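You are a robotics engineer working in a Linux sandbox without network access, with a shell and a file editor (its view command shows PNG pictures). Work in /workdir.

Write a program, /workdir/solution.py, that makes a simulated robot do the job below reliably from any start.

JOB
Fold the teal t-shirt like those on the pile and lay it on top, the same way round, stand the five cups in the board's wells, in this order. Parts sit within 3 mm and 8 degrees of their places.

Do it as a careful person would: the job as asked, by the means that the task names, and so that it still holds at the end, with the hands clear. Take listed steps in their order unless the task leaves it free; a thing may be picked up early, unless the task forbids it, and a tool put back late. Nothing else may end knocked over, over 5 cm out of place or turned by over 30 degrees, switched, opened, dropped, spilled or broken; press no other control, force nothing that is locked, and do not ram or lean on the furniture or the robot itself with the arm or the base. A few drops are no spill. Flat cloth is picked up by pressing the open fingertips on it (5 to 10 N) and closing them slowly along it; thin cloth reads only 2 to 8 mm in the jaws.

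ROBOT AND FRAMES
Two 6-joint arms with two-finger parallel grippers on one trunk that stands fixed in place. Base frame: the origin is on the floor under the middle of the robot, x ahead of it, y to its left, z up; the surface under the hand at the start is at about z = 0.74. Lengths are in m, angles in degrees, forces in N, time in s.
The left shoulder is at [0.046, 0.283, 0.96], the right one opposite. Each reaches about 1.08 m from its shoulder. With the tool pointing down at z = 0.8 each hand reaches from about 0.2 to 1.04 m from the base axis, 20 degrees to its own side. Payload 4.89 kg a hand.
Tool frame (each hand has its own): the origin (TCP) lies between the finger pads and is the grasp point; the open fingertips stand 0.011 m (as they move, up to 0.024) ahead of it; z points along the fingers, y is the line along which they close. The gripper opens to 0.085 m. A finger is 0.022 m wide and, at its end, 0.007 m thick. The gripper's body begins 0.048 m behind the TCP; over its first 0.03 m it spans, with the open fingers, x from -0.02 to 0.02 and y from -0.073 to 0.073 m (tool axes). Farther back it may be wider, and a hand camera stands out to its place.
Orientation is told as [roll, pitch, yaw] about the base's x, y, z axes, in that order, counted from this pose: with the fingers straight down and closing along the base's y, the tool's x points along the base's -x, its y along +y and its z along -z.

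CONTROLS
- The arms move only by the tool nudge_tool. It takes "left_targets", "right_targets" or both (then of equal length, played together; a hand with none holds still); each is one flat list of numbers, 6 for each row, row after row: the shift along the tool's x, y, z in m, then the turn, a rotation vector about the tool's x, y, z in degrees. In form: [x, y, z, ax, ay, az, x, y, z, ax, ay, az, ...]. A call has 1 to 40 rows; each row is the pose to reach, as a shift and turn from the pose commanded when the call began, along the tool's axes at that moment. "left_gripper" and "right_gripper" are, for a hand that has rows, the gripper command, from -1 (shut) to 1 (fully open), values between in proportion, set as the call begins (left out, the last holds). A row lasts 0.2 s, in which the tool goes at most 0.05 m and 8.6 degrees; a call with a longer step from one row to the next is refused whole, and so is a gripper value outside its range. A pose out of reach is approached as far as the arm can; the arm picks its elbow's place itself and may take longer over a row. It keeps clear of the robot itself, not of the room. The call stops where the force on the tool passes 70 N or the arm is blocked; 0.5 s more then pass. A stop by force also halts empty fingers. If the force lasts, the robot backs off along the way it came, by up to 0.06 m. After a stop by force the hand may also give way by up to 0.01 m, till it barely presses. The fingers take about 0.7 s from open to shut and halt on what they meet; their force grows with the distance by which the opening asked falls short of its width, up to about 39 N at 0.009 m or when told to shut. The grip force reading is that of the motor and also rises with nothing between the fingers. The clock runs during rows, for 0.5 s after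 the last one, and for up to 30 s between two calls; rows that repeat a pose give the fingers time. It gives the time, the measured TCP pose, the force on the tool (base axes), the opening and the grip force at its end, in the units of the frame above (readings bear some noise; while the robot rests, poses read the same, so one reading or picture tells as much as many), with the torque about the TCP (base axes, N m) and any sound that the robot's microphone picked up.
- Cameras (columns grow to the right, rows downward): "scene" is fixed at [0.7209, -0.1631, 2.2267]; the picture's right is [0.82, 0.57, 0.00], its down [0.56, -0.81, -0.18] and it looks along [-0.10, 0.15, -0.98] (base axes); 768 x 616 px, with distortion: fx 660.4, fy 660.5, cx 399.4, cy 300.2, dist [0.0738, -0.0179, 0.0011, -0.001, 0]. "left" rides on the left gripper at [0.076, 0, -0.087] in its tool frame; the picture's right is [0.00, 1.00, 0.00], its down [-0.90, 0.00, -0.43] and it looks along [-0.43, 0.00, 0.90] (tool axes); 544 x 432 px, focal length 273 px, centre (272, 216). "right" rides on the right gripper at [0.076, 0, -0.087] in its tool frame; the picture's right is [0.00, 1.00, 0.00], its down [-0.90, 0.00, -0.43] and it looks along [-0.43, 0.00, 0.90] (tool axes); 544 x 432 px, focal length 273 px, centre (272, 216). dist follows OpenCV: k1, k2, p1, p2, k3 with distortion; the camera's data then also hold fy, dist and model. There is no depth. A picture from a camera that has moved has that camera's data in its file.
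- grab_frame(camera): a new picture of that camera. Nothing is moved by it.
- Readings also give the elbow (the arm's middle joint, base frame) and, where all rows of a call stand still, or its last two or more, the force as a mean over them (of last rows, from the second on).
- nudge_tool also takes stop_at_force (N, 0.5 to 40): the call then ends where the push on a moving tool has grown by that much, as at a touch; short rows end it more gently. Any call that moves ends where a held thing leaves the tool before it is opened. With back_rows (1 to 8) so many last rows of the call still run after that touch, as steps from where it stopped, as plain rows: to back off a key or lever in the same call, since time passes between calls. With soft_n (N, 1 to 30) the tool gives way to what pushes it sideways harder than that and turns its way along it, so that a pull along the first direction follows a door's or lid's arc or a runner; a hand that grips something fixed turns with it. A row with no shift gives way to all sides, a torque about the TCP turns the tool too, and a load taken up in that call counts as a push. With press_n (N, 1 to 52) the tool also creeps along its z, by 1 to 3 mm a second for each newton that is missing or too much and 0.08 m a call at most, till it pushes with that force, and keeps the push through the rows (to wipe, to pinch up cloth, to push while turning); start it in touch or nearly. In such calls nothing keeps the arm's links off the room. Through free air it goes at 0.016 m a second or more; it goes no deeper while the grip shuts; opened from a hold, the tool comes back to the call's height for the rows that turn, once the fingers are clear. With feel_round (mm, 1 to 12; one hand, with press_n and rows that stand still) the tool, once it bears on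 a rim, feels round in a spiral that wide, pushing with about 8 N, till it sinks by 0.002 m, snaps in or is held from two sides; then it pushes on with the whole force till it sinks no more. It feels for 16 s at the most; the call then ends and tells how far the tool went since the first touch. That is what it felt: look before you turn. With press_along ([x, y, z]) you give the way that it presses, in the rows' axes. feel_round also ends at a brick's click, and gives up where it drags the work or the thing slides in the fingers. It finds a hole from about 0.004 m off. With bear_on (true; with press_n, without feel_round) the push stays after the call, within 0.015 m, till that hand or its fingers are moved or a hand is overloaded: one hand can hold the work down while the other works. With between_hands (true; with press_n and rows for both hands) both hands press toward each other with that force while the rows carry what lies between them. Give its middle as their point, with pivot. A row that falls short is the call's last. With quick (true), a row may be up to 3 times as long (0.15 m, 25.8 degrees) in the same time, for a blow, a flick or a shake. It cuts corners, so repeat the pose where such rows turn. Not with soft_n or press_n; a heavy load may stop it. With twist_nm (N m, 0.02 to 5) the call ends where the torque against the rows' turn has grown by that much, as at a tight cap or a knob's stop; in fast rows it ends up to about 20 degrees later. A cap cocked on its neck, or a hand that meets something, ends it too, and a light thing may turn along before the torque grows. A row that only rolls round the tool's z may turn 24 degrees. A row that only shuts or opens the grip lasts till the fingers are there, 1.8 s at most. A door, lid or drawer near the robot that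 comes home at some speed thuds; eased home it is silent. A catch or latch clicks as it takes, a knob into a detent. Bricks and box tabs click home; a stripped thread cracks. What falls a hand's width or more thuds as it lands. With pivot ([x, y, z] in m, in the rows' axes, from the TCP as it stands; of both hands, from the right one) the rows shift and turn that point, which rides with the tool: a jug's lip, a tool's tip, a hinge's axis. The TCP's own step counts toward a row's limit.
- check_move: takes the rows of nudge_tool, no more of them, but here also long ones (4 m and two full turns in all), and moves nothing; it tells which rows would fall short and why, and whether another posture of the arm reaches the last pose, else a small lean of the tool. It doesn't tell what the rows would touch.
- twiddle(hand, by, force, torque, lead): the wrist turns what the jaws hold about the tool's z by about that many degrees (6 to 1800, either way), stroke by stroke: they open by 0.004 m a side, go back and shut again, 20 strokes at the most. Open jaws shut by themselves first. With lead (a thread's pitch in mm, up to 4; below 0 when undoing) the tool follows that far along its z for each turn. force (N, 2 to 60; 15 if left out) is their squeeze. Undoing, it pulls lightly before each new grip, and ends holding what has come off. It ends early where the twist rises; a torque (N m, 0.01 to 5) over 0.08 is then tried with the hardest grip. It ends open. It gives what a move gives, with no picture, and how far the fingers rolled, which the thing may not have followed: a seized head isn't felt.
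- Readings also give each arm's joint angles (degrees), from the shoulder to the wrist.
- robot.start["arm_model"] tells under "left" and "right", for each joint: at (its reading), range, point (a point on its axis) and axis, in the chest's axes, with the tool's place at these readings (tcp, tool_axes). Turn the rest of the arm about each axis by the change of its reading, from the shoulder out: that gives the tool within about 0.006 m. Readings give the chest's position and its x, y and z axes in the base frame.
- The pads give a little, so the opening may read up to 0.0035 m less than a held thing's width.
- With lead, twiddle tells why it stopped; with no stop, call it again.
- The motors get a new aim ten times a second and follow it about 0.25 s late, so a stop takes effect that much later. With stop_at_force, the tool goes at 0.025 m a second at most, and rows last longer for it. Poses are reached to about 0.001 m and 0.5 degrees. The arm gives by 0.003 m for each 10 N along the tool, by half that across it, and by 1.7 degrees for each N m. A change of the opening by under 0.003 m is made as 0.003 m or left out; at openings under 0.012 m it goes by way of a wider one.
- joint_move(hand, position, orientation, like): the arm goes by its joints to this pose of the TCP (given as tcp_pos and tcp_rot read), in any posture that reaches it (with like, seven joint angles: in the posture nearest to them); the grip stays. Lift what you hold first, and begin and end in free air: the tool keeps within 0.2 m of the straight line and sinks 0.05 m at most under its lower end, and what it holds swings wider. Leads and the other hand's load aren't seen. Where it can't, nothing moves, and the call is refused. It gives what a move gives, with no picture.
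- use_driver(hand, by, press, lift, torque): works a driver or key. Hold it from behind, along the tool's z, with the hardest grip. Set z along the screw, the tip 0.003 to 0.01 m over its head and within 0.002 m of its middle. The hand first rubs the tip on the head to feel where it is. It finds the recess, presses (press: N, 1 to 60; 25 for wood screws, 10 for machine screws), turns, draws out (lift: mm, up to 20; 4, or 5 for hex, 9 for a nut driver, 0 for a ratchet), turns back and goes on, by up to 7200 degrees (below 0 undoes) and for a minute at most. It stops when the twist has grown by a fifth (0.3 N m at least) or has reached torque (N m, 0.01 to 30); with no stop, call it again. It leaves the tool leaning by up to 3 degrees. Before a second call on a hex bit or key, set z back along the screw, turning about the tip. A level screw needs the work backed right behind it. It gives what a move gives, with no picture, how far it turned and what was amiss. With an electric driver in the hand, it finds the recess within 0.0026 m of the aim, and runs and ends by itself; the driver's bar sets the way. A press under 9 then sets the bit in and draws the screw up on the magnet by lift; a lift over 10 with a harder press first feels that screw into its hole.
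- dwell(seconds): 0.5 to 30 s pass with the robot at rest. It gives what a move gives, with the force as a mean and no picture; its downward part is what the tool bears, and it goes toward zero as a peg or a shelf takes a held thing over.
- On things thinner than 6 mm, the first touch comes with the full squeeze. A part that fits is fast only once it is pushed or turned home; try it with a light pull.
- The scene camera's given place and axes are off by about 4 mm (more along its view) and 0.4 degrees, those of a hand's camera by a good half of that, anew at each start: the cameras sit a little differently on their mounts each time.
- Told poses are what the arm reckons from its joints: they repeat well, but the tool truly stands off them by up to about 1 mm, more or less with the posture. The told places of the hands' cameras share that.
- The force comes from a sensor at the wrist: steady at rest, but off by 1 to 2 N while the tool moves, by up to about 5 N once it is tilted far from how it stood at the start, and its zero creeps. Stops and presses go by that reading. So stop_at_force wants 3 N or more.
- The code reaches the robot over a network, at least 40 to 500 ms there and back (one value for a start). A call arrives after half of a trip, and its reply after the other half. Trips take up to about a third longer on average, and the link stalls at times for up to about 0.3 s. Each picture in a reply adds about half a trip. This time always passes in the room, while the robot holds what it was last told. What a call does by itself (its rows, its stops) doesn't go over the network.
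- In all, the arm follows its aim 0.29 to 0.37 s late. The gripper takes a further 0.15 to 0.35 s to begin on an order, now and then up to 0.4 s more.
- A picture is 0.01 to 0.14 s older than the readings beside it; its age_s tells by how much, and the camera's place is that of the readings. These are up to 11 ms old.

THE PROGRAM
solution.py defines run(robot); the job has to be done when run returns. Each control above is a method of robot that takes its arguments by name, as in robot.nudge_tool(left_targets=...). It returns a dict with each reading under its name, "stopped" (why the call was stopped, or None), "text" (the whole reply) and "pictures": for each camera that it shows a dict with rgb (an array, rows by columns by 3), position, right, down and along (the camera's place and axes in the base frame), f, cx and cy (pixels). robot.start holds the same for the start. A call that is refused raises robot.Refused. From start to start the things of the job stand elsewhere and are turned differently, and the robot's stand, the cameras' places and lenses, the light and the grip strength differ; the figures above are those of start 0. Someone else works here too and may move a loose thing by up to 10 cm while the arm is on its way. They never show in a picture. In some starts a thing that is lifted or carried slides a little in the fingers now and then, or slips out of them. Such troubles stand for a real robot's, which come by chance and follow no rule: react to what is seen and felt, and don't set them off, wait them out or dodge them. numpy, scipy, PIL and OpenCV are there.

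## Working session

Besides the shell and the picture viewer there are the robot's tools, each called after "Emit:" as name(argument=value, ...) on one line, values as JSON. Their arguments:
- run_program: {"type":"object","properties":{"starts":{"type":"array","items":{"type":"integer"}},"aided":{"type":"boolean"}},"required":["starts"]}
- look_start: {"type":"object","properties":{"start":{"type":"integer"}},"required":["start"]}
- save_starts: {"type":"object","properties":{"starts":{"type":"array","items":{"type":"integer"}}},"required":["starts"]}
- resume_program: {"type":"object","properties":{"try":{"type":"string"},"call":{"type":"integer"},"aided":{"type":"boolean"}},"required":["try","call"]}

Start 0 reads:
time_s: 0.0
left_tcp_pos: [0.5075, 0.2383, 1.0662]
left_tcp_rot: [0.0, 0.0, 0.0]
left_ft_force: [0.0, 0.0, 0.0]
left_ft_torque: [0.0, 0.0, 0.0]
left_gripper_width: 0.0853
left_grasp_force: 0.2
left_joint angles: [6.0, -2.8, 0.0, 104.0, 101.2, 90.0, 6.0]
left_elbow: [0.039, 0.4149, 1.384]
right_tcp_pos: [0.6323, -0.237, 1.0474]
right_tcp_rot: [0.0, 0.0, -0.1]
right_ft_force: [0.0, 0.0, 0.0]
right_ft_torque: [0.0, 0.0, 0.0]
right_gripper_width: 0.0853
right_grasp_force: 0.1
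right_joint angles: [4.9, 14.0, 0.0, 88.2, 102.1, 90.0, 5.0]
right_elbow: [0.162, -0.4042, 1.372]
chest position: [0.0002, 0.0001, 0.9601]
chest axes: [[1.0, -0.0002, 0.0], [0.0002, 1.0, 0.0], [0.0, 0.0, 1.0]]
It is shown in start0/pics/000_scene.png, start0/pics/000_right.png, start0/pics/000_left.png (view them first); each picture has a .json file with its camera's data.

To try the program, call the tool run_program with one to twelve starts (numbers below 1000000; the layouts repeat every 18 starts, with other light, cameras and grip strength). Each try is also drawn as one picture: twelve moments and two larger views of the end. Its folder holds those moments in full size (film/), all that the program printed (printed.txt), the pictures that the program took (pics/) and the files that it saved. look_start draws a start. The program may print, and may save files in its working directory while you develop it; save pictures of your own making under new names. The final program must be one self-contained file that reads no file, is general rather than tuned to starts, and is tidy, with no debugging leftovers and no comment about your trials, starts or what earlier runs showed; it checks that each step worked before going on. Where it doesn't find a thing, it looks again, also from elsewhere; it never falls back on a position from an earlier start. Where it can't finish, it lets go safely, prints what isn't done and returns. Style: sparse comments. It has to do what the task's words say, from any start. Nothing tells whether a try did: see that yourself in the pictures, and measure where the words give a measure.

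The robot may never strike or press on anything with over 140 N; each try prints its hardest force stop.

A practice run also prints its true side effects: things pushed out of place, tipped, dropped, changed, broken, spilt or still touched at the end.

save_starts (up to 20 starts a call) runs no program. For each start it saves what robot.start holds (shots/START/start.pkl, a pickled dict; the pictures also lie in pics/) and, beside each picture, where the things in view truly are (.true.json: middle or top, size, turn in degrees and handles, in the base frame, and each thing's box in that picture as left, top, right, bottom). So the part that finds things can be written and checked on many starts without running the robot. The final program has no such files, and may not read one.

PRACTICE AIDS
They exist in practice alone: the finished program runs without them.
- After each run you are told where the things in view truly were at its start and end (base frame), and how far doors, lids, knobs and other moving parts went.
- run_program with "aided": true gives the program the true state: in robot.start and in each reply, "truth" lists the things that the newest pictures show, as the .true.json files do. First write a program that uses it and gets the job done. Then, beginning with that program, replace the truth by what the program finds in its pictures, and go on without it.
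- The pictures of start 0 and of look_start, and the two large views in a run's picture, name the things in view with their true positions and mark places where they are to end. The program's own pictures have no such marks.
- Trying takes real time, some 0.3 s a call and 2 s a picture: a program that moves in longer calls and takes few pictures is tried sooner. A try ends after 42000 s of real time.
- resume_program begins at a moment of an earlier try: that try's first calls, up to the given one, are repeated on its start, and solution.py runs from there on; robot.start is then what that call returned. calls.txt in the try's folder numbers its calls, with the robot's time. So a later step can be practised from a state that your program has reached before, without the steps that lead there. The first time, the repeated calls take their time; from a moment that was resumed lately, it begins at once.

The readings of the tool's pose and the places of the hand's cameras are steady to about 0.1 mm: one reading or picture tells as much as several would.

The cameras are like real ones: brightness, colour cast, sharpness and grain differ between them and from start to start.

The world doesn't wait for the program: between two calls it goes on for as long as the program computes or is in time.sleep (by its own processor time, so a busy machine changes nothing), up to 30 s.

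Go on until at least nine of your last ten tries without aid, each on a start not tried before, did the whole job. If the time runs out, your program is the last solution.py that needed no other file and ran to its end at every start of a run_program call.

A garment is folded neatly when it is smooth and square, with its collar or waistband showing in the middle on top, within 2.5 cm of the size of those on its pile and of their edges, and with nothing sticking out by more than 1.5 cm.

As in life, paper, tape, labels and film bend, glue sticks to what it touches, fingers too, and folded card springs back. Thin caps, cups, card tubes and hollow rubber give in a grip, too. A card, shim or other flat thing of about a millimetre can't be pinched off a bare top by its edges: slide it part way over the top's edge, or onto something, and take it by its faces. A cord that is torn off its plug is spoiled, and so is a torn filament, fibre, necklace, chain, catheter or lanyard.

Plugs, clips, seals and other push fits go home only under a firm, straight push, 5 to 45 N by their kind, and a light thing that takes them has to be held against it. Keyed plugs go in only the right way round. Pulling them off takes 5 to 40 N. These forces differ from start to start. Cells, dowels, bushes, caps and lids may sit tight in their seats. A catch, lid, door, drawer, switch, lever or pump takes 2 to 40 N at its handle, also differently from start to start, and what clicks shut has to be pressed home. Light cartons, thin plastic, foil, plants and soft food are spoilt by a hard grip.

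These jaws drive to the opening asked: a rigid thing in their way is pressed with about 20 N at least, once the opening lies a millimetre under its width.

```bash
cd /workdir; ls -laR . | head -50; cat start0/pics/*.json; nproc; free -g; python3 -c "import sys; print(sys.version)"; pip list 2>/dev/null
```

```text
.:
total 16
drwxr-xr-x  4 agent agent 4096 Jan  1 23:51 .
drwxr-xr-x 22 root  root  4096 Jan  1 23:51 ..
drwxr-xr-x  2 agent agent 4096 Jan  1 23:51 pics
drwxr-xr-x  3 agent agent 4096 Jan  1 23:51 start0

./pics:
total 8
drwxr-xr-x 2 agent agent 4096 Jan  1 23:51 .
drwxr-xr-x 4 agent agent 4096 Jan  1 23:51 ..

./start0:
total 12
drwxr-xr-x 3 agent agent 4096 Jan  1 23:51 .
drwxr-xr-x 4 agent agent 4096 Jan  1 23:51 ..
drwxr-xr-x 2 agent agent 4096 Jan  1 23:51 pics

./start0/pics:
total 1224
drwxr-xr-x 2 agent agent   4096 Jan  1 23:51 .
drwxr-xr-x 3 agent agent   4096 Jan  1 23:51 ..
-rw-r--r-- 1 agent agent    196 Jan  1  1970 000_left.json
-rw-r--r-- 1 agent agent 338346 Jan  1  1970 000_left.png
-rw-r--r-- 1 agent agent    196 Jan  1  1970 000_right.json
-rw-r--r-- 1 agent agent 301994 Jan  1  1970 000_right.png
-rw-r--r-- 1 agent agent    275 Jan  1  1970 000_scene.json
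-rw-r--r-- 1 agent agent 589822 Jan  1  1970 000_scene.png
{"position": [0.4314, 0.2382, 1.1528], "right": [0.001, 1.0, -0.0006], "down": [0.9025, -0.0006, 0.4307], "along": [0.4307, -0.0009, -0.9025], "f": 273.1, "cx": 272.0, "cy": 216.0, "age_s": 0.092}{"position": [0.5568, -0.237, 1.1335], "right": [0.0031, 1.0, -0.0008], "down": [0.9027, -0.0024, 0.4303], "along": [0.4303, -0.002, -0.9027], "f": 273.1, "cx": 272.0, "cy": 216.0, "age_s": 0.089}{"position": [0.7209, -0.1631, 2.2267], "right": [0.8241, 0.5665, 0.0], "down": [0.5575, -0.811, -0.1773], "along": [-0.1005, 0.1461, -0.9841], "f": 660.4, "cx": 399.4, "cy": 300.2, "fy": 660.5, "dist": [0.0738, -0.0179, 0.0011, -0.001, 0], "model": "radial", "age_s": 0.099}2
               total        used        free      shared  buff/cache   available
Mem:               3           0           3           0           0           3
Swap:              0           0           0
3.13.15 (main, Aug  5 2026, 12:25:43) [GCC 15.3.0]
```

View /workdir/start0/pics/000_scene.png

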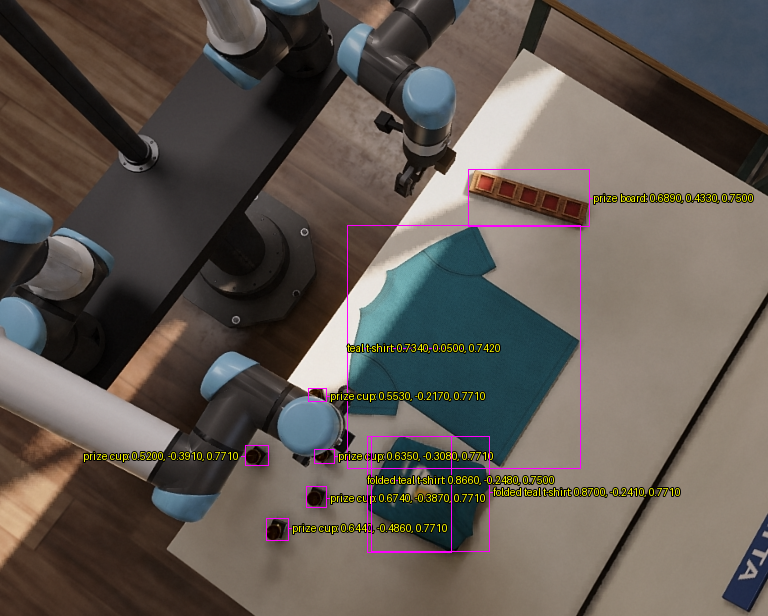

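View /workdir/start0/pics/000_right.png

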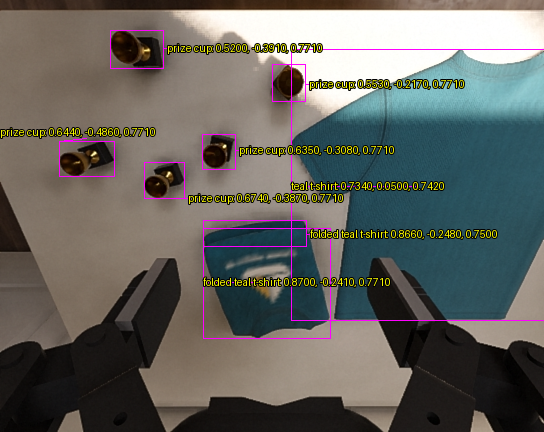

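View /workdir/start0/pics/000_left.png

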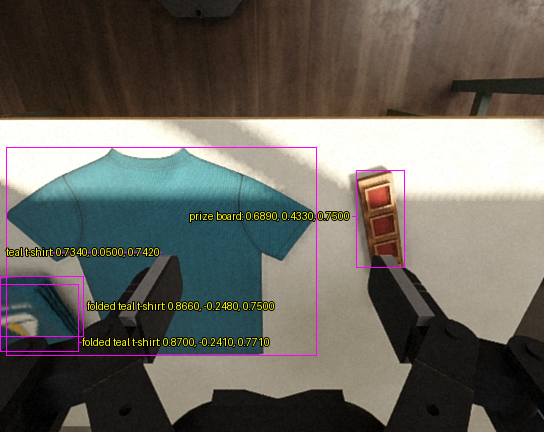

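Emit:
save_starts(starts=[0,1,2,3,4,5,6,7,8,9,10,11,12,13,14,15,16,17])

```text
shots/0: start.pkl, pics/000_scene.true.json, pics/000_right.true.json, pics/000_left.true.json
shots/1: start.pkl, pics/000_scene.true.json, pics/000_right.true.json, pics/000_left.true.json
shots/2: start.pkl, pics/000_scene.true.json, pics/000_right.true.json, pics/000_left.true.json
shots/3: start.pkl, pics/000_scene.true.json, pics/000_right.true.json, pics/000_left.true.json
shots/4: start.pkl, pics/000_scene.true.json, pics/000_right.true.json, pics/000_left.true.json
shots/5: start.pkl, pics/000_scene.true.json, pics/000_right.true.json, pics/000_left.true.json
shots/6: start.pkl, pics/000_scene.true.json, pics/000_right.true.json, pics/000_left.true.json
shots/7: start.pkl, pics/000_scene.true.json, pics/000_right.true.json, pics/000_left.true.json
shots/8: start.pkl, pics/000_scene.true.json, pics/000_right.true.json, pics/000_left.true.json
shots/9: start.pkl, pics/000_scene.true.json, pics/000_right.true.json, pics/000_left.true.json
shots/10: start.pkl, pics/000_scene.true.json, pics/000_right.true.json, pics/000_left.true.json
shots/11: start.pkl, pics/000_scene.true.json, pics/000_right.true.json, pics/000_left.true.json
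shots/12: start.pkl, pics/000_scene.true.json, pics/000_right.true.json, pics/000_left.true.json
shots/13: start.pkl, pics/000_scene.true.json, pics/000_right.true.json, pics/000_left.true.json
shots/14: start.pkl, pics/000_scene.true.json, pics/000_right.true.json, pics/000_left.true.json
shots/15: start.pkl, pics/000_scene.true.json, pics/000_right.true.json, pics/000_left.true.json
shots/16: start.pkl, pics/000_scene.true.json, pics/000_right.true.json, pics/000_left.true.json
shots/17: start.pkl, pics/000_scene.true.json, pics/000_right.true.json, pics/000_left.true.json
```

```bash
cd /workdir; ls -R shots | head -40; python3 -c "
import numpy, scipy, cv2, PIL; print(numpy.__version__, scipy.__version__, cv2.__version__, PIL.__version__)"; python3 -c "import matplotlib" 
```

```text
shots:
0
1
10
11
12
13
14
15
16
17
2
3
4
5
6
7
8
9

shots/0:
pics
start.pkl

shots/0/pics:
000_left.json
000_left.png
000_left.true.json
000_right.json
000_right.png
000_right.true.json
000_scene.json
000_scene.png
000_scene.true.json

shots/1:
pics
start.pkl

shots/1/pics:
2.3.5 1.16.1 4.12.0 12.3.0Traceback (most recent call last):
  File "<string>", line 1, in <module>
    import matplotlib
ModuleNotFoundError: No module named 'matplotlib'
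```

```bash
cd /workdir; cat shots/0/pics/000_scene.true.json; echo; python3 -c "
import pickle
d=pickle.load(open('shots/0/start.pkl','rb'))
for k,v in d.items():
    if k=='pictures':
        for c,p in v.items(): print(c,{a:(b if a!='rgb' else b.shape) for a,b in p.items()})
    else: print(k,repr(v))
"
mkdir -p v; python3 -c "
import cv2,numpy as np
for g in range(3):
    ims=[cv2.imread(f'shots/{i}/pics/000_scene.png') for i in range(g*6,g*6+6)]
    for i,im in enumerate(ims): cv2.putText(im,str(g*6+i),(10,30),0,1,(0,255,255),2)
    m=np.vstack([np.hstack(ims[:3]),np.hstack(ims[3:])])
    cv2.imwrite(f'v/m{g}.jpg',m,[1,92])
"
```

```text
{"time_s": 0.0, "things": [{"name": "teal t-shirt", "centre": [0.734, 0.05, 0.742], "corners": [[0.965, -0.117, 0.742], [0.966, 0.216, 0.742], [0.619, 0.302, 0.743], [0.619, -0.203, 0.743]], "top_z": 0.748, "own_corners": [[0.966, 0.216, 0.742], [0.965, -0.117, 0.742], [0.619, -0.203, 0.743], [0.619, 0.302, 0.743]], "lies_open": 1.0, "neck": [0.531, 0.05, 0.742], "box": [347, 225, 580, 468]}, {"name": "prize board", "centre": [0.689, 0.433, 0.75], "size": [0.054, 0.275, 0.02], "yaw": -73.0, "tilt": 0, "foot_top_z": [0.74, 0.76], "box": [468, 169, 589, 226]}, {"name": "prize cup", "centre": [0.635, -0.308, 0.771], "size": [0.03, 0.03, 0.062], "yaw": -105.0, "tilt": 0, "foot_top_z": [0.74, 0.802], "box": [314, 449, 334, 463]}, {"name": "prize cup", "centre": [0.553, -0.217, 0.771], "size": [0.03, 0.03, 0.062], "yaw": 48.0, "tilt": 0, "foot_top_z": [0.74, 0.802], "box": [308, 388, 326, 401]}, {"name": "prize cup", "centre": [0.674, -0.387, 0.771], "size": [0.03, 0.03, 0.062], "yaw": 13.0, "tilt": 0, "foot_top_z": [0.74, 0.802], "box": [306, 486, 326, 507]}, {"name": "prize cup", "centre": [0.52, -0.391, 0.771], "size": [0.03, 0.03, 0.062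], "yaw": -89.0, "tilt": 0, "foot_top_z": [0.74, 0.802], "box": [245, 445, 268, 465]}, {"name": "prize cup", "centre": [0.644, -0.486, 0.771], "size": [0.03, 0.03, 0.062], "yaw": -74.0, "tilt": 0, "foot_top_z": [0.74, 0.802], "box": [266, 518, 288, 540]}, {"name": "folded teal t-shirt", "centre": [0.87, -0.241, 0.771], "size": [0.189, 0.229, 0.021], "yaw": -78.0, "tilt": 0, "foot_top_z": [0.761, 0.781], "box": [371, 436, 489, 551]}, {"name": "folded teal t-shirt", "centre": [0.866, -0.248, 0.75], "size": [0.189, 0.229, 0.021], "yaw": -80.0, "tilt": 0, "foot_top_z": [0.74, 0.761], "box": [367, 436, 451, 552]}]}
stopped None
text 'time_s: 0.0\nleft_tcp_pos: [0.5075, 0.2383, 1.0662]\nleft_tcp_rot: [0.0, 0.0, 0.0]\nleft_ft_force: [0.0, 0.0, 0.0]\nleft_ft_torque: [0.0, 0.0, 0.0]\nleft_gripper_width: 0.0853\nleft_grasp_force: 0.2\nleft_joint angles: [6.0, -2.8, 0.0, 104.0, 101.2, 90.0, 6.0]\nleft_elbow: [0.039, 0.4149, 1.384]\nright_tcp_pos: [0.6323, -0.237, 1.0474]\nright_tcp_rot: [0.0, 0.0, -0.1]\nright_ft_force: [0.0, 0.0, 0.0]\nright_ft_torque: [0.0, 0.0, 0.0]\nright_gripper_width: 0.0853\nright_grasp_force: 0.1\nright_joint angles: [4.9, 14.0, 0.0, 88.2, 102.1, 90.0, 5.0]\nright_elbow: [0.162, -0.4042, 1.372]\nchest position: [0.0002, 0.0001, 0.9601]\nchest axes: [[1.0, -0.0002, 0.0], [0.0002, 1.0, 0.0], [0.0, 0.0, 1.0]]'
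time_s 0.0
left_tcp_pos [0.5075, 0.2383, 1.0662]
left_tcp_rot [0.0, 0.0, 0.0]
left_ft_force [0.0, 0.0, 0.0]
left_ft_torque [0.0, 0.0, 0.0]
left_gripper_width 0.0853
left_grasp_force 0.2
left_joint angles [6.0, -2.8, 0.0, 104.0, 101.2, 90.0, 6.0]
left_elbow [0.039, 0.4149, 1.384]
right_tcp_pos [0.6323, -0.237, 1.0474]
right_tcp_rot [0.0, 0.0, -0.1]
right_ft_force [0.0, 0.0, 0.0]
right_ft_torque [0.0, 0.0, 0.0]
right_gripper_width 0.0853
right_grasp_force 0.1
right_joint angles [4.9, 14.0, 0.0, 88.2, 102.1, 90.0, 5.0]
right_elbow [0.162, -0.4042, 1.372]
chest position [0.0002, 0.0001, 0.9601]
chest axes [[1.0, -0.0002, 0.0], [0.0002, 1.0, 0.0], [0.0, 0.0, 1.0]]
scene {'position': array([ 0.7209, -0.1631,  2.2267]), 'right': array([0.8241, 0.5665, 0.    ]), 'down': array([ 0.5575, -0.811 , -0.1773]), 'along': array([-0.1005,  0.1461, -0.9841]), 'f': 660.4, 'cx': 399.4, 'cy': 300.2, 'fy': 660.5, 'dist': array([ 0.0738, -0.0179,  0.0011, -0.001 ,  0.    ]), 'model': 'radial', 'age_s': 0.099, 'rgb': (616, 768, 3)}
right {'position': array([ 0.5568, -0.237 ,  1.1335]), 'right': array([ 3.1e-03,  1.0e+00, -8.0e-04]), 'down': array([ 0.9027, -0.0024,  0.4303]), 'along': array([ 0.4303, -0.002 , -0.9027]), 'f': 273.1, 'cx': 272.0, 'cy': 216.0, 'age_s': 0.089, 'rgb': (432, 544, 3)}
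left {'position': array([0.4314, 0.2382, 1.1528]), 'right': array([ 1.e-03,  1.e+00, -6.e-04]), 'down': array([ 9.025e-01, -6.000e-04,  4.307e-01]), 'along': array([ 4.307e-01, -9.000e-04, -9.025e-01]), 'f': 273.1, 'cx': 272.0, 'cy': 216.0, 'age_s': 0.092, 'rgb': (432, 544, 3)}
arm_model {'left': {'at': [5.98, -2.79, 0.0, 104.02, 101.22, 90.0, 5.97], 'range': [[-170.0, 170.0], [-95.0, 112.0], [0.0, 0.0], [2.0, 164.0], [-66.0, 273.0], [-170.0, 170.0], [-175.0, 175.0]], 'point': [[0.06, 0.42, 0.0], [0.0456, 0.2827, 0.0], [0.0456, 0.2827, 0.0], [0.0387, 0.4152, 0.4245], [0.4211, 0.3752, 0.3481], [0.4079, 0.2488, 0.3481], [0.5073, 0.2384, 0.2481]], 'axis': [[0.0, 0.0, -1.0], [0.1041, 0.9946, 0.0], [0.0, 0.0, 0.0], [0.1041, 0.9946, 0.0], [-0.1041, -0.9946, 0.0], [0.9946, -0.1041, -0.0003], [0.0003, 0.0, 1.0]], 'slides': [False, False, False, False, False, False, False], 'tcp': [0.5073, 0.2384, 0.1061], 'tool_axes': [[-1.0, 0.0001, 0.0003], [0.0001, 1.0, 0.0], [-0.0003, 0.0, -1.0]]}, 'right': {'at': [4.86, 14.01, 0.0, 88.18, 102.13, 90.02, 4.96], 'range': [[-170.0, 170.0], [-95.0, 112.0], [0.0, 0.0], [2.0, 164.0], [-66.0, 273.0], [-170.0, 170.0], [-175.0, 175.0]], 'point': [[0.06, -0.42, 0.0], [0.0483, -0.2825, 0.0], [0.0483, -0.2825, 0.0], [0.1619, -0.4043, 0.4124], [0.5437, -0.3718, 0.3296], [0.5329, -0.2453, 0.3296], [0.6325, -0.2368, 0.2296]], 'axis': [[0.0, 0.0, 1.0], [-0.0848, 0.9964, 0.0], [0.0, 0.0, 0.0], [-0.0848, 0.9964, 0.0], [0.0848, -0.9964, 0.0], [-0.9964, -0.0848, 0.0008], [-0.0008, -0.0004, -1.0]], 'slides': [False, False, False, False, False, False, False], 'tcp': [0.6324, -0.2369, 0.0875], 'tool_axes': [[-1.0, 0.0017, 0.0008], [0.0017, 1.0, -0.0004], [-0.0008, -0.0004, -1.0]]}}
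```

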